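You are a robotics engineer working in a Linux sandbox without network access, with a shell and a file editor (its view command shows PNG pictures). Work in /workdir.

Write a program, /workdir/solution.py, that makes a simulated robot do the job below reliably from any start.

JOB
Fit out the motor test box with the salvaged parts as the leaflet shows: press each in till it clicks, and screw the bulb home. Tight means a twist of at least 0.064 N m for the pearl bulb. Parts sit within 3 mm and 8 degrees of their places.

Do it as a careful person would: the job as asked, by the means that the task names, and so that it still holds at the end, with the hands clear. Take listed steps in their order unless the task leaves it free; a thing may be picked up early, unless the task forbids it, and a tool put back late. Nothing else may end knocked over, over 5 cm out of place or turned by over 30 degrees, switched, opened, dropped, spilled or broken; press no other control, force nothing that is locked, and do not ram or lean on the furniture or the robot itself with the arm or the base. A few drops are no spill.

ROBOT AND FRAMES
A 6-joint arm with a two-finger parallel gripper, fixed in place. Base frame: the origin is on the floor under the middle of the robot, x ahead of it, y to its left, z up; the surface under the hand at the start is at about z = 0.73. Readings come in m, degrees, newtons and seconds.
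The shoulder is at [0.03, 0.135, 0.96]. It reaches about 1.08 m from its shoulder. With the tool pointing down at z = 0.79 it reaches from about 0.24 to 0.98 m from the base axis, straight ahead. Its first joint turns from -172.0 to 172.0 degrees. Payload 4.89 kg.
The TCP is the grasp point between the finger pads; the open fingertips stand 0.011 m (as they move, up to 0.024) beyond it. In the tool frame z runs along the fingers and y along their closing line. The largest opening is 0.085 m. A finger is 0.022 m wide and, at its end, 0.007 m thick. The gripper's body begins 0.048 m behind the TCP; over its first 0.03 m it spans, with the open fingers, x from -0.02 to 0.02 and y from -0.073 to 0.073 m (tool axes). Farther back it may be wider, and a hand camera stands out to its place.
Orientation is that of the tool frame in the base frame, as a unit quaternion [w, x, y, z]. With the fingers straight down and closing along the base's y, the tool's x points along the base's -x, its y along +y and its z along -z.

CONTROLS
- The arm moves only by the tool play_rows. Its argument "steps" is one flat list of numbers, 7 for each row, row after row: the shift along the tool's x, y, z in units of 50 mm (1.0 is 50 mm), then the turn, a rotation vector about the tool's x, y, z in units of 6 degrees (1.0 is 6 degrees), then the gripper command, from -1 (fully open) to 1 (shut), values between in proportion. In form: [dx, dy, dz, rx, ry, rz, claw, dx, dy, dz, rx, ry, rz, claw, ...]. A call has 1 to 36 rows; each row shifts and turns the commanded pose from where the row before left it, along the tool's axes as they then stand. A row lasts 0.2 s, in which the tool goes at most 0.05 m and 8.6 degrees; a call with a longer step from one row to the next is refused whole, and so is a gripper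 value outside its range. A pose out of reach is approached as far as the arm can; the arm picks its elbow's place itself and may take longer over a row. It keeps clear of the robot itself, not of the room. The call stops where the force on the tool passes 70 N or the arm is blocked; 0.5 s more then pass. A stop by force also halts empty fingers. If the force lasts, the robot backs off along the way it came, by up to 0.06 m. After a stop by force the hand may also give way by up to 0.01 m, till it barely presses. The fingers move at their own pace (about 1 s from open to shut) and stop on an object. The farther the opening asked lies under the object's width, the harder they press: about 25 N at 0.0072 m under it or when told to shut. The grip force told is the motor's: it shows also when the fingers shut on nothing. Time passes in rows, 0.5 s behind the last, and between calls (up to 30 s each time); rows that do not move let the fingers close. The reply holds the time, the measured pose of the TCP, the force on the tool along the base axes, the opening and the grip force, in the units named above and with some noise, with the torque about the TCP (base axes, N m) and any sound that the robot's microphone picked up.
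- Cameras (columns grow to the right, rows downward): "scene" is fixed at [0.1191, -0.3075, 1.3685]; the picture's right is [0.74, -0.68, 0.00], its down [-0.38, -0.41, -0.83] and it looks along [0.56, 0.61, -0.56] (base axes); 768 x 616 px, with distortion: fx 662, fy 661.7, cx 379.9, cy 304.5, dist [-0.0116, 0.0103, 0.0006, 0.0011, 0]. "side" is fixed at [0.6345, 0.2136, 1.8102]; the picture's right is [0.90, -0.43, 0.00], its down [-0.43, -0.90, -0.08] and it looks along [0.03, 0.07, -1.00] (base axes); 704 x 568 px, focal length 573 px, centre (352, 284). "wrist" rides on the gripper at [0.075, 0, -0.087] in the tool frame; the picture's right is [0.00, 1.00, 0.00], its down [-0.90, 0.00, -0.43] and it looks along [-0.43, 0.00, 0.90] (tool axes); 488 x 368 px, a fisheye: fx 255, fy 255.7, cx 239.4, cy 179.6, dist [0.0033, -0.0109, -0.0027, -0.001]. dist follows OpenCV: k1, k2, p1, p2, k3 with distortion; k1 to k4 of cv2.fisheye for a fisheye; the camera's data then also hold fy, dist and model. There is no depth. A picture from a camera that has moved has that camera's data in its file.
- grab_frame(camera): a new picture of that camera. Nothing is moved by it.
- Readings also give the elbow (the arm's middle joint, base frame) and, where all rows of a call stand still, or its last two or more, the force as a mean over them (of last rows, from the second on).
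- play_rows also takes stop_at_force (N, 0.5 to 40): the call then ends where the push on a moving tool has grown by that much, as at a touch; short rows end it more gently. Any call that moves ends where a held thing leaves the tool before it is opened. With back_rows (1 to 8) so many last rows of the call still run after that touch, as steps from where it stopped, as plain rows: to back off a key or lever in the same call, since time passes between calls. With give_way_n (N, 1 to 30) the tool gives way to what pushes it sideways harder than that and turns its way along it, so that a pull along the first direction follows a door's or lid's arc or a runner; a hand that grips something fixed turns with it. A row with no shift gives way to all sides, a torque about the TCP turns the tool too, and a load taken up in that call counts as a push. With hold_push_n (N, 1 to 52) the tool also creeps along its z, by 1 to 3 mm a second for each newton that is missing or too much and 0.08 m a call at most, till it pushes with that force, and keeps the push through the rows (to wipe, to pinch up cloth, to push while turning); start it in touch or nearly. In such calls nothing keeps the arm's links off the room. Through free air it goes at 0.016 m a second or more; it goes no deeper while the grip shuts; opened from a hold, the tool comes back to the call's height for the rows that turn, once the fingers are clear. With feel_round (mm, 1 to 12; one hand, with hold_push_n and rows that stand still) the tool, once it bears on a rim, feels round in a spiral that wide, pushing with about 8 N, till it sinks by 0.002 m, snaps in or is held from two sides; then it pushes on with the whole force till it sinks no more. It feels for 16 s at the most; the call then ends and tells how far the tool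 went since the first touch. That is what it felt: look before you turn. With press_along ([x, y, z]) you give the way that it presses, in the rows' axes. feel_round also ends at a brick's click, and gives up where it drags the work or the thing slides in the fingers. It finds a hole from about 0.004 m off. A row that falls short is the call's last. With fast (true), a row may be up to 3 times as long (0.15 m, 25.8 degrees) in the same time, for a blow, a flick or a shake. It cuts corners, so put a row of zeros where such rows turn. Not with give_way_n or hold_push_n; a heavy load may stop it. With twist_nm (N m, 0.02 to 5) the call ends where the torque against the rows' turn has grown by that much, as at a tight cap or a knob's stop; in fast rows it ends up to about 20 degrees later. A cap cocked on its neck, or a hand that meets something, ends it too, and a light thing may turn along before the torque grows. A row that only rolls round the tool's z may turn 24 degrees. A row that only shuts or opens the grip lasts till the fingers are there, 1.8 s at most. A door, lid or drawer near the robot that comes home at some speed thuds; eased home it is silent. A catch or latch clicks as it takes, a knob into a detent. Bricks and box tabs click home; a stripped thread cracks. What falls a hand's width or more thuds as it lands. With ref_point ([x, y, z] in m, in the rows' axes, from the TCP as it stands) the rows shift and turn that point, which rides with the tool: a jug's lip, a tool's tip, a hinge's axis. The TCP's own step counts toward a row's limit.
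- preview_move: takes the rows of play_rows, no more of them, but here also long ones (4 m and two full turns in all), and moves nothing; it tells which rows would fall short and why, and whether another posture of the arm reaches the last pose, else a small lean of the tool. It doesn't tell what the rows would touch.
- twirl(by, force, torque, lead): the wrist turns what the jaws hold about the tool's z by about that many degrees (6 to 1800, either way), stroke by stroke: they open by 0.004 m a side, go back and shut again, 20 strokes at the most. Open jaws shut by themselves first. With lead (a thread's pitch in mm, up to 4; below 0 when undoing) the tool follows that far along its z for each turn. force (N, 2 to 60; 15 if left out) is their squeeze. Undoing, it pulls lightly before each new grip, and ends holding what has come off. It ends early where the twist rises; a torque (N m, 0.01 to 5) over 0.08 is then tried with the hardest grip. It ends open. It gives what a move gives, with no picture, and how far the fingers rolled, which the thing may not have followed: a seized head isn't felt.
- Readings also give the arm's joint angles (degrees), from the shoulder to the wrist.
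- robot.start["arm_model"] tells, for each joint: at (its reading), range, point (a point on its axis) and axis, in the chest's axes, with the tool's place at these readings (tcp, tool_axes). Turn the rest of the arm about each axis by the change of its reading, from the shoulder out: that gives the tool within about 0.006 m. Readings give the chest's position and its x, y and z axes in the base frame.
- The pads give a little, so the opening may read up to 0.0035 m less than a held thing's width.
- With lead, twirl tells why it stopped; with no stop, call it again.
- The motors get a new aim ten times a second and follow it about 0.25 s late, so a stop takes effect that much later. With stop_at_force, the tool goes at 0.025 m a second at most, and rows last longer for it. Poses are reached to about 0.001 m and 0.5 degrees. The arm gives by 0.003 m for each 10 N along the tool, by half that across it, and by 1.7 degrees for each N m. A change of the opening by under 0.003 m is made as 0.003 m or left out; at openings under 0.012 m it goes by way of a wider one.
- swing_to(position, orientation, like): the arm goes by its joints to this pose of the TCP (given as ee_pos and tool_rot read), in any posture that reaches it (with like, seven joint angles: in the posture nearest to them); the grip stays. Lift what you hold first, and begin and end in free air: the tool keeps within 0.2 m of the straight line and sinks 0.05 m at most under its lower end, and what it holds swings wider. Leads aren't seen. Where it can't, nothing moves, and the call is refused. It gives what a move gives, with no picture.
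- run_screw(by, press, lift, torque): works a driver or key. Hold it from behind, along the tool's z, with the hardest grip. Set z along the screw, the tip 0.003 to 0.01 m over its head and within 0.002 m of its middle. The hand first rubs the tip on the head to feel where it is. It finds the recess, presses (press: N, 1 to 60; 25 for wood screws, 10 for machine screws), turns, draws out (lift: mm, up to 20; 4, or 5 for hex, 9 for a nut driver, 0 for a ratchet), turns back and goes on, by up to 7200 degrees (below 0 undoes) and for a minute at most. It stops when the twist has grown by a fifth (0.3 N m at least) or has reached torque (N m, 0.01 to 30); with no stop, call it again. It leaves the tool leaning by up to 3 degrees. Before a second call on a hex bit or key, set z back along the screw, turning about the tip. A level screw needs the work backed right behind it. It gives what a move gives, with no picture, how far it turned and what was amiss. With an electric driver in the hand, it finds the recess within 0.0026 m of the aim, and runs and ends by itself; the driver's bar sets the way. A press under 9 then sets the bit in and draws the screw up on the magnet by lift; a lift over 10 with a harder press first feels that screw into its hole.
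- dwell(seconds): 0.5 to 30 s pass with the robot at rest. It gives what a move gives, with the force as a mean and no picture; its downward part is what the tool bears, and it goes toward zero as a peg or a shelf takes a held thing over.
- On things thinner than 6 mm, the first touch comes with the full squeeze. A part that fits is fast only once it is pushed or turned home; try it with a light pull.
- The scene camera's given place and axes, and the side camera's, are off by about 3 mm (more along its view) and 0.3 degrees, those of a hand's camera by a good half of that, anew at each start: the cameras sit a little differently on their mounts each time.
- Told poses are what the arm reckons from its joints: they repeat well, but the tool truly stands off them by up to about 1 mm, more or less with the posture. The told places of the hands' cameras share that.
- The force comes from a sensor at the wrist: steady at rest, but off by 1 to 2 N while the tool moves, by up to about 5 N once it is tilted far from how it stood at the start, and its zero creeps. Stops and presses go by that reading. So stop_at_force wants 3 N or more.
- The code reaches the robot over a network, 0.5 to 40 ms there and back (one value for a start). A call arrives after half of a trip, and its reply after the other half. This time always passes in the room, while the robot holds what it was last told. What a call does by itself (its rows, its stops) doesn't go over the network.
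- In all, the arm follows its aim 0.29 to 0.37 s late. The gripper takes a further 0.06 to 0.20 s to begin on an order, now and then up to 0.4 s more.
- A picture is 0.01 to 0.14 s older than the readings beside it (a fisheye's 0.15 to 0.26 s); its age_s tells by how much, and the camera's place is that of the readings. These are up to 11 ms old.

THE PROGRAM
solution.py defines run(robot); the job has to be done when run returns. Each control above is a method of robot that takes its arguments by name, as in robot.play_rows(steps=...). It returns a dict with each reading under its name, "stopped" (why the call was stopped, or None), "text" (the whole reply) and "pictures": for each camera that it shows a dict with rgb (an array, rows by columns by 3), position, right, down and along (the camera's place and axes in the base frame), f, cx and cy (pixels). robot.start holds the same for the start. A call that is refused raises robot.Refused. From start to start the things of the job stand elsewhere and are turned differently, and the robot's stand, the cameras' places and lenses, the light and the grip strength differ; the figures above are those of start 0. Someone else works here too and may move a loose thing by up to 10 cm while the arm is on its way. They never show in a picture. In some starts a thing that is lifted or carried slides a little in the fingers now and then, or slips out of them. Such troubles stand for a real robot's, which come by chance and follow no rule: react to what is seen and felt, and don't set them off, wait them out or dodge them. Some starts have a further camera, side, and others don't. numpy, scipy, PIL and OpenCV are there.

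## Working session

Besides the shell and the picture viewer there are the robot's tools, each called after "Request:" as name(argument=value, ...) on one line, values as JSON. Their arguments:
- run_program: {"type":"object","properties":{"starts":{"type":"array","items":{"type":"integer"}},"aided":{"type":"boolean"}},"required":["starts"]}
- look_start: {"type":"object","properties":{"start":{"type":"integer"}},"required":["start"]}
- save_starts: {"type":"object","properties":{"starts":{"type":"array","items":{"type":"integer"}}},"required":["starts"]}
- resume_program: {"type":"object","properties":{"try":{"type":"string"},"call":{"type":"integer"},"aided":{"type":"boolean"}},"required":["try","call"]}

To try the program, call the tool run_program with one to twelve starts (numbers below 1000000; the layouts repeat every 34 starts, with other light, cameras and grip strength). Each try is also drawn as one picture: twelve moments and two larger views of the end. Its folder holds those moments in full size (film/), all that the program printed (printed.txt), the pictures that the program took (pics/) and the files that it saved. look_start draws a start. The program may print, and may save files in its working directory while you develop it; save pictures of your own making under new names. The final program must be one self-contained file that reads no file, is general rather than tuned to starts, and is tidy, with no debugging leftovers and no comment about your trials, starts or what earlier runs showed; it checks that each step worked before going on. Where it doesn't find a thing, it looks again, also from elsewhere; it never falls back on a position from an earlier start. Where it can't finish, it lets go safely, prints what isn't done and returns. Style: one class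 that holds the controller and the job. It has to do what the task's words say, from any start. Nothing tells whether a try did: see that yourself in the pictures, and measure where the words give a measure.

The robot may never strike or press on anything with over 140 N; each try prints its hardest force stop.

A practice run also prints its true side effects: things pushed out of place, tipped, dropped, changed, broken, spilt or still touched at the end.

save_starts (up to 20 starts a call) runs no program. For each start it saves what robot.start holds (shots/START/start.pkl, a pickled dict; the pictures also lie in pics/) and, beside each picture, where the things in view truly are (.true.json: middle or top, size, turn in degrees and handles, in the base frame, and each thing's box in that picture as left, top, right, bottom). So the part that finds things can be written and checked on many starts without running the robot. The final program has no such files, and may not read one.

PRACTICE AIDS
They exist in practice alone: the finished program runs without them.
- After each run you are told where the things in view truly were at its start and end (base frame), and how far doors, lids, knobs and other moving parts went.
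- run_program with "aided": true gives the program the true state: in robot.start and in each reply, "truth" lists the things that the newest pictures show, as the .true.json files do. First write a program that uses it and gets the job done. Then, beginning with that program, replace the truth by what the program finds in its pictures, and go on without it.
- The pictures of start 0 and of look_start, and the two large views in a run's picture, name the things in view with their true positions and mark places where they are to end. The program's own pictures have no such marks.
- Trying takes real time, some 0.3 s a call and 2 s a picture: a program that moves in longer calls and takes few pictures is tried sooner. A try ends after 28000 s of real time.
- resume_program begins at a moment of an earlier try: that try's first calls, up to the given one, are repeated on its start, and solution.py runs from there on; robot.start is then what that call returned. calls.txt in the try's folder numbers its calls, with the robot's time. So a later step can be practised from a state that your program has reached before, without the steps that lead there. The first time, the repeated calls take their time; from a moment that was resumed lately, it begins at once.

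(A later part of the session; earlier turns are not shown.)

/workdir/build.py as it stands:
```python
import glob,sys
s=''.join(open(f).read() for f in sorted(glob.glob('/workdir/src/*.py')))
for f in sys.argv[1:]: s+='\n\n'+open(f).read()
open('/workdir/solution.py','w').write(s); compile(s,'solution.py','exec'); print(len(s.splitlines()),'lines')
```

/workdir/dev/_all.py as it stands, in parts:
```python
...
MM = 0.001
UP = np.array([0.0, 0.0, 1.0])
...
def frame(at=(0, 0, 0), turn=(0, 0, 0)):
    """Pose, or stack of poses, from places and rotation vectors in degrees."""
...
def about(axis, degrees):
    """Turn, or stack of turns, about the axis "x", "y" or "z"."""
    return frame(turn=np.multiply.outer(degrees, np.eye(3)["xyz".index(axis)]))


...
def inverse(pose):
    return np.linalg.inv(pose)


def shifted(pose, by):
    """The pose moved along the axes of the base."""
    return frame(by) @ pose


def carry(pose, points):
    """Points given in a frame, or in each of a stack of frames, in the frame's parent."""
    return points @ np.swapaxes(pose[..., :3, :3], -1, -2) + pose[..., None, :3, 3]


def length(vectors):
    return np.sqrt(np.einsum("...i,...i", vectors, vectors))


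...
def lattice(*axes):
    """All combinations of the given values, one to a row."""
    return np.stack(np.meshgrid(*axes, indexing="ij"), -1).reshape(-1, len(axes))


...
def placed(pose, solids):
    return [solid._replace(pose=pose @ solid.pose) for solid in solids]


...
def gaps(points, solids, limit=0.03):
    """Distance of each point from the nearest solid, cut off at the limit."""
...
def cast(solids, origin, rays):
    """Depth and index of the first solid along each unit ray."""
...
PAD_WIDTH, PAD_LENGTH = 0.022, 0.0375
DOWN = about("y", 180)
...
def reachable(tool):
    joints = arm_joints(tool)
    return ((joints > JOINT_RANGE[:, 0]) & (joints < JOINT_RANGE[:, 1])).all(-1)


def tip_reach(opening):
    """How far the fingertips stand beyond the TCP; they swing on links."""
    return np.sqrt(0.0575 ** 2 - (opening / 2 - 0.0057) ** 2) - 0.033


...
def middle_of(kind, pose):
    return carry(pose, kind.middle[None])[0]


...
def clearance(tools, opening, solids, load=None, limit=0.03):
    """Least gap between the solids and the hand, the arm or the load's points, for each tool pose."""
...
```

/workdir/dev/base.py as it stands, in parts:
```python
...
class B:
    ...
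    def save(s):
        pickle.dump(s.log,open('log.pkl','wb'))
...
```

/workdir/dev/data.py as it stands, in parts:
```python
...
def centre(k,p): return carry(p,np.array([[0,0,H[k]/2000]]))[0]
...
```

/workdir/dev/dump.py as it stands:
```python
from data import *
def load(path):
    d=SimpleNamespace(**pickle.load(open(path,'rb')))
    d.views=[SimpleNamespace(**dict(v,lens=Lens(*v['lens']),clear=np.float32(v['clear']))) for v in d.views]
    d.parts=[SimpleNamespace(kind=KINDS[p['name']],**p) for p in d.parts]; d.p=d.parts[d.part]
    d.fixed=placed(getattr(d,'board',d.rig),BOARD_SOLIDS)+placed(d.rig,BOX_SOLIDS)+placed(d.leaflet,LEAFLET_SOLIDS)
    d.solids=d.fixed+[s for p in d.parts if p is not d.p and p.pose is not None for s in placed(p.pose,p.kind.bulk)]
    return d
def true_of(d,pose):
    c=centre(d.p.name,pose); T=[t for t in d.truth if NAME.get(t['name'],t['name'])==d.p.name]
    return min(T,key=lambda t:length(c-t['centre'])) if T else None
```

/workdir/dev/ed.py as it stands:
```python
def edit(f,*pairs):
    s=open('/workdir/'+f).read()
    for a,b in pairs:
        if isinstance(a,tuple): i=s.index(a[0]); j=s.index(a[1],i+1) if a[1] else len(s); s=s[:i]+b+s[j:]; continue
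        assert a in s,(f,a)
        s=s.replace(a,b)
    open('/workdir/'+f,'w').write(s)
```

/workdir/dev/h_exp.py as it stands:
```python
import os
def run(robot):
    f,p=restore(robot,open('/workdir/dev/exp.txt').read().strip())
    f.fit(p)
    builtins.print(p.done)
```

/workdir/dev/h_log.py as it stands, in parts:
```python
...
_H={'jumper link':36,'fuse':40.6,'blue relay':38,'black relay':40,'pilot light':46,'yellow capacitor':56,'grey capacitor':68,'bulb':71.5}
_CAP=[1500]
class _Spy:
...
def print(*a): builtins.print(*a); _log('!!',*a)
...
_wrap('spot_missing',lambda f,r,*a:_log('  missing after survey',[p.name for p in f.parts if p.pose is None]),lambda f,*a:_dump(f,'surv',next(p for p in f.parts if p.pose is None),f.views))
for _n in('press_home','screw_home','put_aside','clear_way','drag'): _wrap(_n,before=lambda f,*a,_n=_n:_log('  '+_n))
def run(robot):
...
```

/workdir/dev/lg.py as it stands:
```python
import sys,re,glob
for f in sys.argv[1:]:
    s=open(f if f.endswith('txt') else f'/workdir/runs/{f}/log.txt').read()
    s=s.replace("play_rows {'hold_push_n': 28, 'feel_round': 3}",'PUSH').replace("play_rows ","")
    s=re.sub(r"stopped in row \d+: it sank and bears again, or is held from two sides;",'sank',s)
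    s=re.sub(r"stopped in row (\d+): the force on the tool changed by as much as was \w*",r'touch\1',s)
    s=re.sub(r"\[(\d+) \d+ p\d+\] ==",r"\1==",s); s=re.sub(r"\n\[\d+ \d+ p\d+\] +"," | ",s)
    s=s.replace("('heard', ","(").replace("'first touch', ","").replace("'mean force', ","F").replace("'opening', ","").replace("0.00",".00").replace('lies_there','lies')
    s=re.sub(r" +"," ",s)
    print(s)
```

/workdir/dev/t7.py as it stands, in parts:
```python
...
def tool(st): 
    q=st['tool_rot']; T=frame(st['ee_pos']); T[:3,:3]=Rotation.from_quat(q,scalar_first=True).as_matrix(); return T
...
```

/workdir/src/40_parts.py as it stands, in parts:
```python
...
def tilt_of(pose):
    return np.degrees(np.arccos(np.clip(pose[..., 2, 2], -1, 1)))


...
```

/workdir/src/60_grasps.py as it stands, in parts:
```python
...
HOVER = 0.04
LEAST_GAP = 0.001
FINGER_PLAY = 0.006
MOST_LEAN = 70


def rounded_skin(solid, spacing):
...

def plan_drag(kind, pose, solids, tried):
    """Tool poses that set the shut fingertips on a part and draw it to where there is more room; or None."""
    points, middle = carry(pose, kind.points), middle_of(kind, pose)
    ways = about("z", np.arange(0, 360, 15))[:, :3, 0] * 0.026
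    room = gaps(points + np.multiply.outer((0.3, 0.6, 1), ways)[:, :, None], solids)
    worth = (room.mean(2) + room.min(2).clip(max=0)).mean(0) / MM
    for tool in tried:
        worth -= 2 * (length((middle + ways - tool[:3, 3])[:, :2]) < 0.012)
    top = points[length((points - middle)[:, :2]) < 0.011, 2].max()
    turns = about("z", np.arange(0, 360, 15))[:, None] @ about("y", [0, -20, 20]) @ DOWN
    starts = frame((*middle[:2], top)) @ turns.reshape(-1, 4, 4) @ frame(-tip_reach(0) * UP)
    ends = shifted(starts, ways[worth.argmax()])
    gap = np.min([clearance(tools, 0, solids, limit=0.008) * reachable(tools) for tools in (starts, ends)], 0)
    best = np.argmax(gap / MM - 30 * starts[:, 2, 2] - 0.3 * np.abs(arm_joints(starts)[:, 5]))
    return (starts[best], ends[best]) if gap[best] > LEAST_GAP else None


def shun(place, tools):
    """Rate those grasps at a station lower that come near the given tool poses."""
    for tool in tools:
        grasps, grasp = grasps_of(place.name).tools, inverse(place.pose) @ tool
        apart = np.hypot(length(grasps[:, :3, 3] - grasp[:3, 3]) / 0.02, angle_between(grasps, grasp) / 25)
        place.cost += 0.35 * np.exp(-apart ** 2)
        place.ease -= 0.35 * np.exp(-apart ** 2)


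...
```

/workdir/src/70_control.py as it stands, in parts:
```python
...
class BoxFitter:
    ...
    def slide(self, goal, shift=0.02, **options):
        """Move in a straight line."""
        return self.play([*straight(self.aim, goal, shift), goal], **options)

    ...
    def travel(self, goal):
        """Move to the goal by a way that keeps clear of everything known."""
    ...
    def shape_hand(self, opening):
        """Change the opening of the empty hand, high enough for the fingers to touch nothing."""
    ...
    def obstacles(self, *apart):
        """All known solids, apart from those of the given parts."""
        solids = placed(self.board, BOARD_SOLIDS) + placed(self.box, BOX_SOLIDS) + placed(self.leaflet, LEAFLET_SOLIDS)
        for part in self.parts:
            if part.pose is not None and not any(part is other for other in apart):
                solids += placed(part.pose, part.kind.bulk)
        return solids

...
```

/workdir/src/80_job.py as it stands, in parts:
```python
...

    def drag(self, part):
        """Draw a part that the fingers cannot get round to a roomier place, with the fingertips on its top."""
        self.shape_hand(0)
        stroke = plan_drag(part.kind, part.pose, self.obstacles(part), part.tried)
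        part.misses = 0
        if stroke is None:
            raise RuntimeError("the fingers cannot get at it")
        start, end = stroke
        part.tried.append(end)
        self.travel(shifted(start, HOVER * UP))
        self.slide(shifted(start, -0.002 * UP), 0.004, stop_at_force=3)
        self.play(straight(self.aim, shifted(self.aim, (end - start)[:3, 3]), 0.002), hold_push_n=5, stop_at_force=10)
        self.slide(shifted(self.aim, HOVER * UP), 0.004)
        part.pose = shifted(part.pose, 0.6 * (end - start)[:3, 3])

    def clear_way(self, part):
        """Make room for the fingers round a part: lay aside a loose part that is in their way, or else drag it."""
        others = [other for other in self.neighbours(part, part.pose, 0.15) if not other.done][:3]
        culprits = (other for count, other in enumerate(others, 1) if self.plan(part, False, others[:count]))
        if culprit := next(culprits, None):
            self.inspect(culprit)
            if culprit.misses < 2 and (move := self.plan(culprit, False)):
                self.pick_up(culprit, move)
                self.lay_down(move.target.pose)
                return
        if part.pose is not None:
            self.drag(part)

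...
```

```bash
cd /workdir; python3 dev/lg.py 033_start19 | grep "== pilot" | cut -c1-330;  python3 dev/lg.py 033_start2 | grep "== pilot" | sed -e "s/{'hold_push_n': 5, 'stop_at_force': 10}/D/" -e 's/ERR [^]]*]//g' -e 's/views q//' | cut -c1-260; python3 dev/lg.py 033_start28 | grep -A2 "not get hold" | cut -c1-330
```

```text
400== pilot light | measure 3 views None | missing after survey [] | measure 3 views q0.59 lead 34 at [-143.3 62.8 24.5] ERR [ 0.3 -0.1 0.1] tilt 90/90 yaw 1 | drag | {'stop_at_force': 3} touch12 (0.0) | {'hold_push_n': 5, 'stop_at_force': 10} (0.0)
419== pilot light | {} ('thud') (F[-1.17, -0.11, 0.14]) (0.0848) | measure 3 views None | missing after survey ['pilot light'] | sweep | missing after survey ['pilot light'] | sweep | missing after survey ['pilot light'] | !! pilot light: it was not found
469== pilot light | sweep | missing after survey ['pilot light'] | sweep | missing after survey ['pilot light'] | !! pilot light: it was not found
513== pilot light | sweep | missing after survey ['pilot light'] | sweep | missing after survey ['pilot light'] | !! pilot light: it was not found
417== pilot light | measure 3 views None | missing after survey ['pilot light'] | sweep | missing after survey ['pilot light'] | sweep | missing after survey [] | measure 3 0.62 lead 46 at [-384.7 301.7 11.6]  tilt 89/90 yaw 1 | pick -> socket worth -0.29 widt
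495== pilot light | sweep | missing after survey [] | measure 3 0.53 lead 69 at [-47.4 141. 57.9]  tilt 90/90 yaw 3 | clear_way | drag | {'stop_at_force': 3} touch12 (0.0) | D touch6 (0.0)
533== pilot light | measure 3 0.55 lead 43 at [-47.4 141.2 57.9]  tilt 91/90 yaw -2 | clear_way | drag | {'stop_at_force': 3} touch12 (0.0) | D (0.0)
546== pilot light | measure 3 0.56 lead 73 at [-46. 141. 57.5]  tilt 90/90 yaw 3 | clear_way | drag | {'stop_at_force': 3} touch12 (0.0) | D (0.0)
558== pilot light | measure 3 0.53 lead 81 at [-45.6 141.5 57.8]  tilt 90/90 yaw 2 | clear_way | drag | {'stop_at_force': 3} touch12 (0.0) | D (0.0)
570== pilot light | measure 3 0.54 lead 69 at [-42.6 142.1 57.7]  tilt 89/90 yaw 4 | clear_way | drag | {'stop_at_force': 3} touch12 (0.0) | D touch8 (0.0)
582== pilot light | measure 3 0.56 lead 41 at [-42.9 142.2 58.1]  tilt 91/90 yaw -4 | clear_way | drag | {'stop_at_force': 3} touch12 (0.0) | D touch6 (0.0)
595== pilot light | measure 3 0.56 lead 48 at [-42.9 142.6 57.9]  tilt 91/90 yaw -2 | clear_way | drag | {'stop_at_force': 3} touch12 (0.0) | D touch4 (0.0)
608== pilot light | measure 3 0.53 lead 70 at [-42.2 142.8 58.3]  tilt 91/90 yaw -1 | clear_way | drag | D touch7 (0.0)
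621== pilot light | measure 3 0.55 lead 74 at [-42.1 142.9 57.6]  tilt 89/90 yaw 4 | clear_way | drag | {'stop_at_force': 3} touch12 (0.0) | D (0.0)
633== pilot light | measure 3 0.55 lead 59 at [-47.5 142.9 58. ]  tilt 90/90 yaw 1 | clear_way | drag | {'stop_at_force': 3} touch12 (0.0) | D touch3 (0.0)
646== pilot light | measure 3 0.52 lead 60 at [-46.4 143.5 57.9]  tilt 90/90 yaw 1 | clear_way | drag | {'stop_at_force': 3} touch12 (0.0) | D touch8 (0.0)
659== pilot light | measure 3 0.58 lead 53 at [-42.1 145. 58. ]  tilt 90/90 yaw 0 | clear_way | drag | {'stop_at_force': 3} touch12 (0.0) | D touch5 (0.0)
671== pilot light | measure 3 0.58 lead 61 at [-42. 145. 58.2]  tilt 90/90 yaw 0 | clear_way | drag | {'stop_at_force': 3} touch12 (0.0) | D (0.0)
197== fuse | sweep | missing after survey [] | measure 3 views q0.60 lead 100 at [ 9.9 110.2 62. ] ERR [ 0.2 0.3 -0.2] tilt 73/73 yaw 1 | pick -> table worth -1.11 width 41 lean 32,32 | lies True q0.49 shift 0.3 ERR [ 0.2 0.3 -0.2] tilt 73/73 yaw 1 | !! fuse: the fingers did not get hold of it
237== fuse | measure 3 views q0.60 lead 100 at [ 10.5 110.5 59.9] ERR [-0.1 0.4 -0. ] tilt 67/68 yaw -1 | pick -> table worth -1.09 width 41 lean 24,54 | lies True q0.53 shift 0.4 ERR [-0.1 0.4 -0. ] tilt 67/68 yaw -1 | !! fuse: the fingers did not get hold of it
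251== fuse | measure 3 views q0.64 lead 100 at [ 10.6 109.7 59.1] ERR [-0.9 -0.1 -0.9] tilt 65/66 yaw -1 | pick -> table worth -1.35 width 41 lean 26,54 | lies True q0.53 shift 0.5 ERR [-0.9 -0.1 -0.9] tilt 65/66 yaw -1 | !! fuse: the fingers did not get hold of it
265== fuse | measure 3 views q0.62 lead 100 at [ 11.1 110.4 58.7] ERR [-0.1 0.3 -0.7] tilt 64/64 yaw -0 | drag | {'stop_at_force': 3} touch12 (0.0) | {'hold_push_n': 5, 'stop_at_force': 10} (0.0)
277== fuse | measure 4 views q0.64 lead 100 at [ 11.6 110.1 57. ] ERR [-0.1 0.2 -0.5] tilt 60/60 yaw -0 | pick -> table worth -0.85 width 15 lean 49,65 | lies True q0.39 shift 0.3 ERR [-0.1 0.2 -0.5] tilt 60/60 yaw -0
```

```bash
cd /workdir && export OMP_NUM_THREADS=1 OPENBLAS_NUM_THREADS=1 && cat > /tmp/e.py <<'E'
import sys; sys.path.insert(0,'/workdir/dev')
from ed import edit
edit('src/60_grasps.py',(('def plan_drag','def shun'),'''def nudges(kind, pose, way, solids):
    """Strokes of the shut fingertips that move a part one way: a push from behind, a drag on its top."""
    points, middle = carry(pose, kind.points), middle_of(kind, pose)
    top = points[length((points - middle)[:, :2]) < PAD_WIDTH / 2, 2].max() - middle[2]
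    leans = frame(turn=[(0, 0, 0), (20, 0, 0), (-20, 0, 0), (0, 20, 0), (0, -20, 0)])
    spins = about("z", np.degrees(np.arctan2(way[1], way[0])) + np.arange(0, 360, 90))
    tools = (spins[:, None] @ leans @ DOWN @ frame(-tip_reach(0) * UP)).reshape(-1, 4, 4)
    behind = lattice(np.arange(0.015, 0.056, 0.004), np.linspace(0, top - 0.005, 3))
    for drags, places in ((False, behind), (True, np.array([(0, top)]))):
        starts = (frame(middle + places @ [-way, UP])[:, None] @ tools).reshape(-1, 4, 4)
        if not drags:
            starts = starts[np.abs(clearance(starts, 0, placed(pose, kind.bulk)) - 0.003) < 0.002]
        for shift in (0 * way, NUDGE * way, NUDGE * way / 2, HOVER * UP / 2):
            if len(starts):
                moved = shifted(starts, shift)
                starts = starts[clearance(moved, 0, solids, limit=0.003) * reachable(moved) > LEAST_GAP]
        if len(starts):
            start = starts[np.argmin(starts[:, 2, 3] + 0.05 * starts[:, 2, 2])]
            yield SimpleNamespace(start=start, end=shifted(start, NUDGE * way), way=way, drags=drags)


def plan_nudge(kind, pose, solids, tried):
    """The stroke that gets a part to the most room, without rolling it over an edge; or None."""
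    middle, floors = middle_of(kind, pose), [solid for solid in solids if solid.half.max() > 0.05]
    ways = about("z", np.arange(0, 360, 15))[:, :3, 0]
    room = gaps(carry(pose, kind.points) + np.multiply.outer((0.006, 0.012, 0.018), ways)[:, :, None], solids)
    falls = [cast(floors, middle + NUDGE * way, -UP)[0] > cast(floors, middle, -UP)[0] + 0.003 for way in ways]
    worth = (room.mean(2) + 2 * room.min(2).clip(max=0)).mean(0) / MM - 30 * kind.round * np.array(falls)
    strokes = []
    for number in np.argsort(-worth)[:8]:
        for stroke in nudges(kind, pose, ways[number], solids):
            repeats = sum(length((tool - stroke.end)[:3, 3]) < 0.008 for tool in tried)
            strokes.append((worth[number] - 2 * stroke.drags - 3 * repeats, stroke))
    return max(strokes, key=lambda rated: rated[0])[1] if strokes else None


'''),('MOST_LEAN = 70\n','MOST_LEAN = 70\nNUDGE = 0.022\n'))
edit('src/80_job.py',(('    def drag(self','    def clear_way'),'''    def nudge(self, part):
        """Move a part that the fingers cannot get round to a roomier place, with the shut fingertips."""
        part.misses = 0
        stroke = plan_nudge(part.kind, part.pose, self.obstacles(part), part.tried)
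        if stroke is None:
            raise RuntimeError("the fingers cannot get at it")
        part.tried.append(stroke.end)
        self.shape_hand(0)
        self.travel(shifted(stroke.start, HOVER * UP))
        self.slide(stroke.start, 0.004, stop_at_force=3)
        pressing = {"hold_push_n": 5} if stroke.drags else {}
        self.slide(shifted(self.aim, NUDGE * stroke.way), 0.0015, stop_at_force=8, **pressing)
        self.slide(shifted(self.aim, HOVER * UP), 0.004)
        part.pose = shifted(part.pose, NUDGE * stroke.way / 2)

'''),('self.drag(part)','self.nudge(part)'),('or else drag it','or else nudge it'))
E
python3 /tmp/e.py; sed -i "s/'clear_way','drag')/'clear_way','nudge')/" dev/h_log.py; python3 build.py >/dev/null; cat > dev/t46.py <<'E'
from dump import *
import time
for f in ['033_start2/adv_533','033_start2/adv_671','031_start14/adv_261','033_start28/adv_265']:
    d=load('runs/%s.pkl'%f); t=true_of(d,d.p.pose); P=d.p.pose
    if t and 'start2/' in f: P=shifted(P,(t['centre']-centre(d.p.name,P))*(1,1,0))
    t0=time.time(); s=plan_nudge(d.p.kind,P,d.solids,[])
    print(f,(inverse(d.rig)@P)[:3,3].round(3),s and (s.drags,s.way.round(2),carry(inverse(d.rig)@s.start,tip_reach(0)*UP[None]).round(3),180-tilt_of(s.start)),'%.1fs'%(time.time()-t0))
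E
python3 dev/t46.py
```

```text
033_start2/adv_533 [-0.047  0.141  0.058] (True, array([-0.5 ,  0.87,  0.  ]), array([[-0.039,  0.115,  0.07 ]]), np.float64(20.0)) 0.9s
033_start2/adv_671 [-0.041  0.145  0.058] (False, array([0., 1., 0.]), array([[-0.041,  0.087,  0.065]]), np.float64(0.0)) 0.9s
031_start14/adv_261 [-0.116  0.081  0.023] (True, array([-1.,  0.,  0.]), array([[-0.121,  0.107,  0.036]]), np.float64(0.0)) 1.2s
033_start28/adv_265 [0.011 0.11  0.059] (False, array([-0.26,  0.97,  0.  ]), array([[0.032, 0.062, 0.069]]), np.float64(0.0)) 0.9s
```

```bash
cd /workdir && echo /workdir/runs/033_start2/adv_533.pkl > dev/exp.txt; sed -i 's/^_CAP=\[1500\]/_CAP=[2200]/' dev/h_log.py; python3 build.py dev/h_log.py dev/h_exp.py
```

```text
1972 lines
```

Request:
resume_program(try="033_start2", call=533, aided=true)

```text
start 2: the program ran to its end; ended at 1483 s after 174 calls; force stops 0; side effects: none; picture: runs/034_start2/film.png
truly, at the start (base frame, m): porcelain fuse middle [0.649, -0.18, 0.752], turned 127.0 degrees; porcelain fuse middle [0.457, 0.159, 0.75], turned -173.0 degrees; porcelain fuse middle [0.572, -0.263, 0.75], turned -89.0 degrees; black relay middle [0.651, 0.272, 0.756], turned -86.0 degrees; blue relay middle [0.769, -0.265, 0.749], turned -9.0 degrees; grey capacitor middle [0.769, 0.392, 0.764], turned 131.0 degrees; yellow capacitor middle [0.752, -0.135, 0.77], turned 55.0 degrees; green pilot light middle [0.485, 0.28, 0.765], turned 57.0 degrees; red jumper link middle [0.805, 0.369, 0.736], turned -109.0 degrees; red jumper link middle [0.436, -0.127, 0.748], turned 24.0 degrees; pearl bulb middle [0.7, 0.285, 0.778], turned -90.0 degrees; motor test box middle [0.62, 0.07, 0.773], turned -90.0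 degrees; fittings board middle [0.61, 0.07, 0.745], turned -90.0 degrees; leaflet middle [0.88, 0.07, 0.863], turned -90.0 degrees
truly, at the end (base frame, m): porcelain fuse middle [0.616, 0.08, 0.799], turned 90.0 degrees; porcelain fuse middle [0.616, 0.136, 0.799], turned 90.0 degrees; porcelain fuse middle [0.615, 0.192, 0.799], turned -90.0 degrees; black relay middle [0.615, 0.015, 0.799], turned -90.0 degrees; blue relay middle [0.616, -0.052, 0.798], turned -90.0 degrees; grey capacitor middle [0.769, 0.392, 0.764], turned 131.0 degrees; yellow capacitor middle [0.752, -0.135, 0.77], turned 55.0 degrees; green pilot light middle [0.58, 0.186, 0.788], turned -148.0 degrees; red jumper link middle [0.552, -0.018, 0.797], turned -89.0 degrees; red jumper link middle [0.552, 0.164, 0.797], turned -90.0 degrees; pearl bulb middle [0.7, 0.285, 0.778], turned -90.0 degrees; motor test box middle [0.62, 0.07, 0.773], turned -90.0 degrees; fittings board middle [0.61, 0.07, 0.745], turned -90.0 degrees; leaflet middle [0.88, 0.07, 0.863], turned -90.0 degrees
False
```

```bash
cd /workdir && export OMP_NUM_THREADS=1 OPENBLAS_NUM_THREADS=1; python3 dev/lg.py 034_start2 | sed -e "s/{'stop_at_force': 8, 'hold_push_n': 5}/D/" -e "s/{'stop_at_force': /s{/g" -e 's/ERR [^]]*]//g' -e 's/measure . views q//' | cut -c1-200; cat > dev/t47.py <<'E'
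from dump import *
d=load(sorted(glob.glob('runs/034_start2/adv_*.pkl'))[-1])
for T in d.p.tried[3:]: print(carry(inverse(d.rig)@T,tip_reach(0)*UP[None]).round(3),round(180-tilt_of(T)))
print((inverse(d.rig)@d.p.pose).round(3))
E
python3 dev/t47.py; ls runs/034_start2/pics | tail -4
```

```text
534== pilot light | 0.53 lead 38 at [-47.3 141.2 58. ]  tilt 91/90 yaw -3 | clear_way | nudge | D touch4 (0.0)
547== pilot light | 0.52 lead 97 at [-47.6 141.1 57.6]  tilt 90/90 yaw 2 | clear_way | nudge | D touch4 (0.0)
559== pilot light | 0.52 lead 85 at [-48.1 140.8 57.3]  tilt 89/90 yaw 4 | clear_way | nudge
571== pilot light | 0.53 lead 64 at [-48.5 142.6 56.2]  tilt 87/90 yaw 18 | clear_way | nudge | s{8} touch15 (0.0)
584== pilot light | 0.57 lead 49 at [-47.7 139.9 57.9]  tilt 89/90 yaw 4 | clear_way | nudge | D touch4 (0.0)
597== pilot light | 0.51 lead 89 at [-47.4 140. 57.6]  tilt 90/90 yaw 3 | clear_way | nudge | D touch4 (0.0)
609== pilot light | 0.51 lead 93 at [-47.5 140.3 57.7]  tilt 90/90 yaw 2 | clear_way | nudge | D touch11 (0.0)
621== pilot light | 0.51 lead 73 at [-46.7 140.5 57.4]  tilt 89/90 yaw 4 | clear_way | nudge
633== pilot light | 0.52 lead 63 at [-46.9 141.9 56.3]  tilt 87/90 yaw 18 | clear_way | nudge | D touch4 (0.0)
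646== pilot light | 0.53 lead 42 at [-46.9 142.1 58.3]  tilt 91/90 yaw -2 | clear_way | nudge | s{8} touch15 (0.0)
658== pilot light | 0.51 lead 35 at [-47. 136.7 64.4]  tilt 103/103 yaw 0 | clear_way | nudge | s{8} touch16 (0.0)
670== pilot light | 0.57 lead 56 at [-47.5 141.5 57.8]  tilt 90/90 yaw -0 | clear_way | nudge | D touch7 (0.0)
683== pilot light | 0.54 lead 88 at [-47.6 141.4 57.6]  tilt 90/90 yaw 2 | clear_way | nudge | D touch4 (0.0)
695== pilot light | 0.54 lead 42 at [-47.2 141.4 57.9]  tilt 90/90 yaw 0 | clear_way | nudge | s{8} touch11 (0.0)

[[-0.051  0.135  0.07 ]] 20
[[-0.05   0.135  0.069]] 20
[[-0.039  0.106  0.064]] 0
[[-0.04   0.138  0.058]] 0
[[-0.045  0.136  0.07 ]] 0
[[-0.045  0.136  0.07 ]] 0
[[-0.05   0.134  0.07 ]] 20
[[-0.039  0.106  0.064]] 0
[[-0.04   0.094  0.07 ]] 0
[[-0.04   0.137  0.058]] 0
[[-0.038  0.103  0.062]] 20
[[-0.05   0.135  0.07 ]] 20
[[-0.039  0.094  0.069]] 0
[[ 0.933 -0.169  0.316 -0.048]
 [ 0.311 -0.054 -0.949  0.13 ]
 [ 0.178  0.984  0.002  0.058]
 [ 0.     0.     0.     1.   ]]
757_wrist.json
757_wrist.png
759_wrist.json
759_wrist.png
```

```bash
cd /workdir && python3 -c "
from PIL import Image
import glob
f=sorted(glob.glob('runs/034_start2/pics/*_wrist.png'))[-3:]
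W=Image.new('RGB',(488*3,368))
for i,x in enumerate(f): W.paste(Image.open(x),(488*i,0))
W.save('/tmp/a.png')"
```

```text
(no output)
```

View /tmp/a.png

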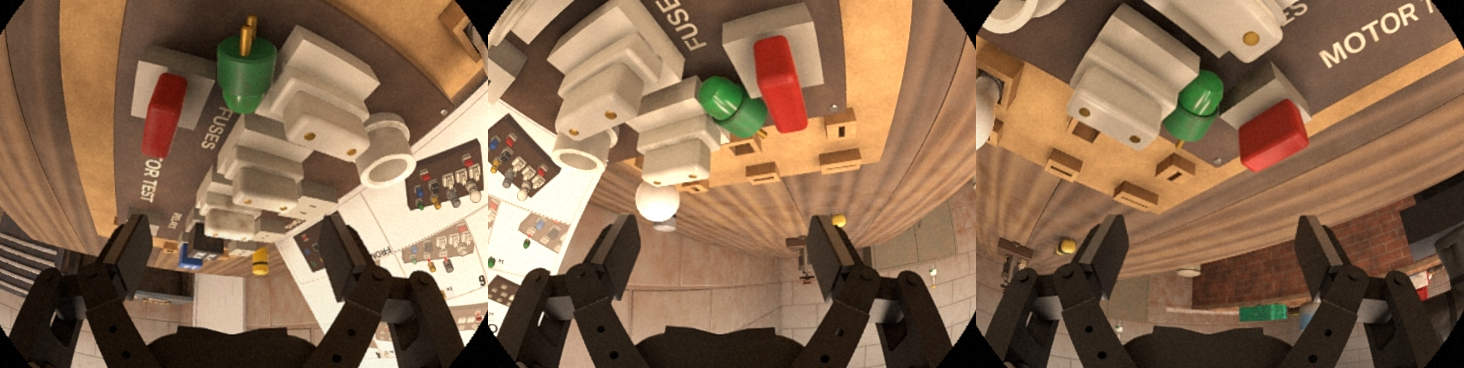

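```bash
cd /workdir && export OMP_NUM_THREADS=1 OPENBLAS_NUM_THREADS=1 && cat > /tmp/e.py <<'E'
import sys; sys.path.insert(0,'/workdir/dev')
from ed import edit
edit('src/60_grasps.py',
('''    behind = lattice(np.arange(0.015, 0.056, 0.004), np.linspace(0, top - 0.005, 3))
    for drags, places in ((False, behind), (True, np.array([(0, top)]))):
        starts = (frame(middle + places @ [-way, UP])[:, None] @ tools).reshape(-1, 4, 4)
''','''    behind = lattice(np.arange(0.015, 0.056, 0.004), (0, -0.0045, 0.0045), np.linspace(-0.001, top - 0.005, 4))
    for drags, places in ((False, behind), (True, np.array([(0, 0, top)]))):
        starts = (frame(middle + places @ [-way, np.cross(UP, way), UP])[:, None] @ tools).reshape(-1, 4, 4)
'''),
('''            start = starts[np.argmin(starts[:, 2, 3] + 0.05 * starts[:, 2, 2])]
            yield SimpleNamespace(start=start, end=shifted(start, NUDGE * way), way=way, drags=drags)
''','''            heights = (carry(starts, tip_reach(0) * UP[None])[:, 0, 2] - middle[2]) / top
            best = np.argmin(heights.round(3) + starts[:, 2, 2].round(3))
            yield SimpleNamespace(start=starts[best], end=shifted(starts[best], NUDGE * way), way=way,
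                                  height=heights[best], drags=drags)
'''),('- 2 * stroke.drags -','- 4 * stroke.height ** 2 -'))
E
python3 /tmp/e.py; python3 build.py >/dev/null; python3 dev/t46.py; python3 build.py dev/h_log.py dev/h_exp.py
```

```text
033_start2/adv_533 [-0.047  0.141  0.058] (True, array([-0.5 ,  0.87,  0.  ]), array([[-0.039,  0.115,  0.07 ]]), np.float64(20.0)) 4.6s
033_start2/adv_671 [-0.041  0.145  0.058] (False, array([0., 1., 0.]), array([[-0.041,  0.087,  0.062]]), np.float64(0.0)) 4.6s
031_start14/adv_261 [-0.116  0.081  0.023] (True, array([-1.,  0.,  0.]), array([[-0.121,  0.107,  0.036]]), np.float64(0.0)) 4.5s
033_start28/adv_265 [0.011 0.11  0.059] (False, array([-0.26,  0.97,  0.  ]), array([[0.036, 0.063, 0.068]]), np.float64(0.0)) 4.5s
1974 lines
```

Request:
resume_program(try="033_start2", call=533, aided=true)

```text
start 2: the program ran to its end; ended at 1527 s after 173 calls; force stops 0; side effects: none; picture: runs/035_start2/film.png
truly, at the start (base frame, m): porcelain fuse middle [0.649, -0.18, 0.752], turned 127.0 degrees; porcelain fuse middle [0.457, 0.159, 0.75], turned -173.0 degrees; porcelain fuse middle [0.572, -0.263, 0.75], turned -89.0 degrees; black relay middle [0.651, 0.272, 0.756], turned -86.0 degrees; blue relay middle [0.769, -0.265, 0.749], turned -9.0 degrees; grey capacitor middle [0.769, 0.392, 0.764], turned 131.0 degrees; yellow capacitor middle [0.752, -0.135, 0.77], turned 55.0 degrees; green pilot light middle [0.485, 0.28, 0.765], turned 57.0 degrees; red jumper link middle [0.805, 0.369, 0.736], turned -109.0 degrees; red jumper link middle [0.436, -0.127, 0.748], turned 24.0 degrees; pearl bulb middle [0.7, 0.285, 0.778], turned -90.0 degrees; motor test box middle [0.62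, 0.07, 0.773], turned -90.0 degrees; fittings board middle [0.61, 0.07, 0.745], turned -90.0 degrees; leaflet middle [0.88, 0.07, 0.863], turned -90.0 degrees
truly, at the end (base frame, m): porcelain fuse middle [0.616, 0.08, 0.799], turned 90.0 degrees; porcelain fuse middle [0.616, 0.136, 0.799], turned 90.0 degrees; porcelain fuse middle [0.615, 0.192, 0.799], turned -90.0 degrees; black relay middle [0.615, 0.015, 0.799], turned -90.0 degrees; blue relay middle [0.616, -0.052, 0.798], turned -90.0 degrees; grey capacitor middle [0.769, 0.392, 0.764], turned 131.0 degrees; yellow capacitor middle [0.752, -0.135, 0.77], turned 55.0 degrees; green pilot light middle [0.58, 0.186, 0.788], turned -163.0 degrees; red jumper link middle [0.552, -0.018, 0.797], turned -89.0 degrees; red jumper link middle [0.552, 0.164, 0.797], turned -90.0 degrees; pearl bulb middle [0.7, 0.285, 0.778], turned -90.0 degrees; motor test box middle [0.62, 0.07, 0.773], turned -90.0 degrees; fittings board middle [0.61, 0.07, 0.745], turned -90.0 degrees; leaflet middle [0.88, 0.07, 0.863], turned -90.0 degrees
False
```

```bash
cd /workdir && export OMP_NUM_THREADS=1 OPENBLAS_NUM_THREADS=1; python3 build.py >/dev/null; python3 dev/lg.py 035_start2 | sed -e "s/{'stop_at_force': 8, 'hold_push_n': 5}/D/" -e "s/{'stop_at_force': /s{/g" -e 's/ERR [^]]*]//g' -e 's/measure . views q//' -e 's/== pilot light//' -e 's/| clear_way | nudge//' | cut -c1-200; cat > dev/t47.py <<'E'
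from dump import *
d=load(sorted(glob.glob('runs/035_start2/adv_*.pkl'))[-1])
print([tuple(np.int32(carry(inverse(d.rig)@T,tip_reach(0)*UP[None])[0]*1000).tolist()) for T in d.p.tried[3:]])
d=load('runs/033_start2/adv_533.pkl'); t=true_of(d,d.p.pose); pose=shifted(d.p.pose,(t['centre']-centre(d.p.name,d.p.pose))*(1,1,0)); kind=d.p.kind; solids=d.solids
ways = about("z", np.arange(0, 360, 15))[:, :3, 0]
room = gaps(carry(pose, kind.points) + np.multiply.outer((0.006, 0.012, 0.018), ways)[:, :, None], solids)
worth = (room.mean(2) + 2 * room.min(2).clip(max=0)).mean(0) / MM
for n in np.argsort(-worth)[:9]: print(n*15,worth[n].round(1),[(s.drags,s.height.round(2)) for s in nudges(kind,pose,ways[n],solids)])
E
python3 dev/t47.py
```

```text
534 | 0.54 lead 48 at [-47.4 141.1 57.9]  tilt 91/90 yaw -1  | s{3} touch11 (0.0) | D touch15 (0.0)
547 | 0.54 lead 75 at [-45.5 142.4 57.3]  tilt 90/90 yaw 3 
559 | 0.58 lead 42 at [-46. 143.9 57.4]  tilt 90/90 yaw 2  | D touch4 (0.0)
571 | 0.55 lead 93 at [-45.7 144.3 57.4]  tilt 89/90 yaw 4 
583 | 0.55 lead 51 at [-46.1 145. 57.9]  tilt 90/90 yaw 0  | s{8} touch11 (0.0)
595 | 0.52 lead 53 at [-44.2 137.1 63.1]  tilt 101/100 yaw 3  | D touch5 (0.0)
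607 | 0.51 lead 70 at [-44. 138. 57.3]  tilt 89/90 yaw 5  | s{8} touch6 (0.0)
619 | 0.52 lead 53 at [-44.3 137.1 59.4]  tilt 93/92 yaw 0  | D touch13 (0.0)
631 | 0.54 lead 88 at [-44.5 137.4 57.9]  tilt 90/90 yaw 2  | s{8} touch13 (0.0)
643 | 0.53 lead 87 at [-45.7 138.9 57.6]  tilt 90/90 yaw 0  | D touch5 (0.0)
655 | 0.53 lead 90 at [-44.7 139.2 57.3]  tilt 89/90 yaw 4  | D (0.0)
667 | 0.54 lead 75 at [-44.8 137.5 61.8]  tilt 98/98 yaw 3  | s{8} touch11 (0.0)
680 | 0.52 lead 57 at [-45.2 137.4 59.8]  tilt 94/94 yaw 1  | s{8} touch6 (0.0)
693 | 0.55 lead 63 at [-45.8 137. 62.2]  tilt 98/98 yaw 1  | s{8} touch16 (0.0)

[(-50, 134, 69), (-40, 107, 64), (-41, 139, 69), (-40, 108, 64), (-45, 135, 56), (-44, 132, 71), (-43, 128, 56), (-44, 132, 70), (-43, 98, 62), (-49, 132, 69), (-38, 91, 69), (-39, 125, 65), (-42, 128, 56)]
120 9.2 [(True, np.float64(1.0))]
105 8.4 [(True, np.float64(1.0))]
135 6.4 [(True, np.float64(1.0))]
90 3.2 [(False, np.float64(0.36)), (True, np.float64(1.0))]
270 3.2 [(False, np.float64(-0.08)), (True, np.float64(1.0))]
150 3.2 [(True, np.float64(1.0))]
165 0.4 []
255 -0.3 [(False, np.float64(-0.08))]
285 -0.4 [(False, np.float64(-0.08)), (True, np.float64(1.0))]
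```

```bash
cd /workdir && export OMP_NUM_THREADS=1 OPENBLAS_NUM_THREADS=1 && cat > /tmp/e.py <<'E'
import sys; sys.path.insert(0,'/workdir/dev')
from ed import edit
edit('src/60_grasps.py',(('def nudges','def shun'),'''def nudges(kind, pose, way, solids):
    """Strokes of the shut fingertips that move a part one way: a push up to where its middle is, a drag on its top."""
    points, middle = carry(pose, kind.points), middle_of(kind, pose)
    top = points[length((points - middle)[:, :2]) < PAD_WIDTH / 2, 2].max() - middle[2]
    leans = frame(turn=[(0, 0, 0), (20, 0, 0), (-20, 0, 0), (0, 20, 0), (0, -20, 0)])
    spins = about("z", np.degrees(np.arctan2(way[1], way[0])) + np.arange(0, 360, 90))
    tools = (spins[:, None] @ leans @ DOWN @ frame(-tip_reach(0) * UP)).reshape(-1, 4, 4)
    behind = lattice(np.arange(0.015, 0.056, 0.004), (0, -0.0045, 0.0045), np.linspace(-0.001, top - 0.005, 4))
    for drags, places in ((False, behind), (True, np.array([(0, 0, top)]))):
        starts = (frame(middle + places @ [-way, np.cross(UP, way), UP])[:, None] @ tools).reshape(-1, 4, 4)
        back, _, height = places.repeat(len(tools), 0).T
        strokes = np.outer(np.clip(back, 0.022, 0.034), way)
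        good = drags | (np.abs(clearance(starts, 0, placed(pose, kind.bulk)) - 0.003) < 0.002)
        for share, rise in ((0, 0), (1, 0), (0.5, 0), (0, HOVER / 2)):
            if good.any():
                moved = shifted(starts[good], share * strokes[good] + rise * UP)
                good[good] = clearance(moved, 0, solids, limit=0.003) * reachable(moved) > LEAST_GAP
        if good.any():
            best = np.where(good, (height / top + starts[:, 2, 2]).round(2), np.inf).argmin()
            yield SimpleNamespace(start=starts[best], by=strokes[best], height=height[best] / top, drags=drags)


def plan_nudge(kind, pose, solids, tried):
    """The stroke that gets a part to the most room, without rolling it over an edge; or None."""
    middle, floors = middle_of(kind, pose), [solid for solid in solids if solid.half.max() > 0.05]
    ways = about("z", np.arange(0, 360, 15))[:, :3, 0]
    room = gaps(carry(pose, kind.points) + np.multiply.outer((0.006, 0.012, 0.018), ways)[:, :, None], solids)
    falls = [cast(floors, middle + 0.026 * way, -UP)[0] > cast(floors, middle, -UP)[0] + 0.003 for way in ways]
    worth = (room.mean(2) + room.min(2).clip(max=0)).mean(0) / MM - 30 * kind.round * np.array(falls)
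    strokes = []
    for number in np.argsort(-worth)[:6]:
        for stroke in nudges(kind, pose, ways[number], solids):
            repeats = sum(length(stroke.start[:3, 3] + stroke.by - tool[:3, 3]) < 0.008 for tool in tried)
            strokes.append((worth[number] - 1.5 * stroke.height ** 2 - 3 * repeats, stroke))
    return max(strokes, key=lambda rated: rated[0])[1] if strokes else None


'''),('NUDGE = 0.022\n',''))
edit('src/80_job.py',('part.tried.append(stroke.end)','part.tried.append(shifted(stroke.start, stroke.by))'),('NUDGE * stroke.way','stroke.by'))
E
python3 /tmp/e.py; python3 build.py >/dev/null; sed -i 's/s.way.round(2)/s.by.round(3)/' dev/t46.py; python3 dev/t46.py; python3 build.py dev/h_log.py dev/h_exp.py
```

```text
033_start2/adv_533 [-0.047  0.141  0.058] (True, array([-0.011,  0.019,  0.   ]), array([[-0.039,  0.115,  0.07 ]]), np.float64(20.0)) 3.4s
033_start2/adv_671 [-0.041  0.145  0.058] (False, array([0.   , 0.031, 0.   ]), array([[-0.041,  0.087,  0.062]]), np.float64(0.0)) 3.2s
031_start14/adv_261 [-0.116  0.081  0.023] (True, array([-0.022,  0.   ,  0.   ]), array([[-0.121,  0.107,  0.036]]), np.float64(0.0)) 2.5s
033_start28/adv_265 [0.011 0.11  0.059] (False, array([-0.008,  0.03 ,  0.   ]), array([[0.036, 0.063, 0.068]]), np.float64(0.0)) 3.2s
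1972 lines
```

Request:
resume_program(try="033_start2", call=533, aided=true)

```text
start 2: the program ran to its end; ended at 1264 s after 109 calls; force stops 0; side effects: none; picture: runs/036_start2/film.png
truly, at the start (base frame, m): porcelain fuse middle [0.649, -0.18, 0.752], turned 127.0 degrees; porcelain fuse middle [0.457, 0.159, 0.75], turned -173.0 degrees; porcelain fuse middle [0.572, -0.263, 0.75], turned -89.0 degrees; black relay middle [0.651, 0.272, 0.756], turned -86.0 degrees; blue relay middle [0.769, -0.265, 0.749], turned -9.0 degrees; grey capacitor middle [0.769, 0.392, 0.764], turned 131.0 degrees; yellow capacitor middle [0.752, -0.135, 0.77], turned 55.0 degrees; green pilot light middle [0.485, 0.28, 0.765], turned 57.0 degrees; red jumper link middle [0.805, 0.369, 0.736], turned -109.0 degrees; red jumper link middle [0.436, -0.127, 0.748], turned 24.0 degrees; pearl bulb middle [0.7, 0.285, 0.778], turned -90.0 degrees; motor test box middle [0.62, 0.07, 0.773], turned -90.0 degrees; fittings board middle [0.61, 0.07, 0.745], turned -90.0 degrees; leaflet middle [0.88, 0.07, 0.863], turned -90.0 degrees
truly, at the end (base frame, m): porcelain fuse middle [0.616, 0.08, 0.799], turned 90.0 degrees; porcelain fuse middle [0.616, 0.136, 0.799], turned 90.0 degrees; porcelain fuse middle [0.615, 0.192, 0.799], turned -90.0 degrees; black relay middle [0.615, 0.015, 0.799], turned -90.0 degrees; blue relay middle [0.616, -0.052, 0.798], turned -90.0 degrees; grey capacitor middle [0.769, 0.392, 0.764], turned 131.0 degrees; yellow capacitor middle [0.752, -0.135, 0.77], turned 55.0 degrees; green pilot light middle [0.683, -0.051, 0.802], turned -90.0 degrees; red jumper link middle [0.552, -0.018, 0.797], turned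 -89.0 degrees; red jumper link middle [0.552, 0.164, 0.797], turned -90.0 degrees; pearl bulb middle [0.7, 0.285, 0.778], turned -90.0 degrees; motor test box middle [0.62, 0.07, 0.773], turned -90.0 degrees; fittings board middle [0.61, 0.07, 0.745], turned -90.0 degrees; leaflet middle [0.88, 0.07, 0.863], turned -90.0 degrees
pilot light: the fingers did not get hold of it
pilot light: the fingers did not get hold of it
True
```

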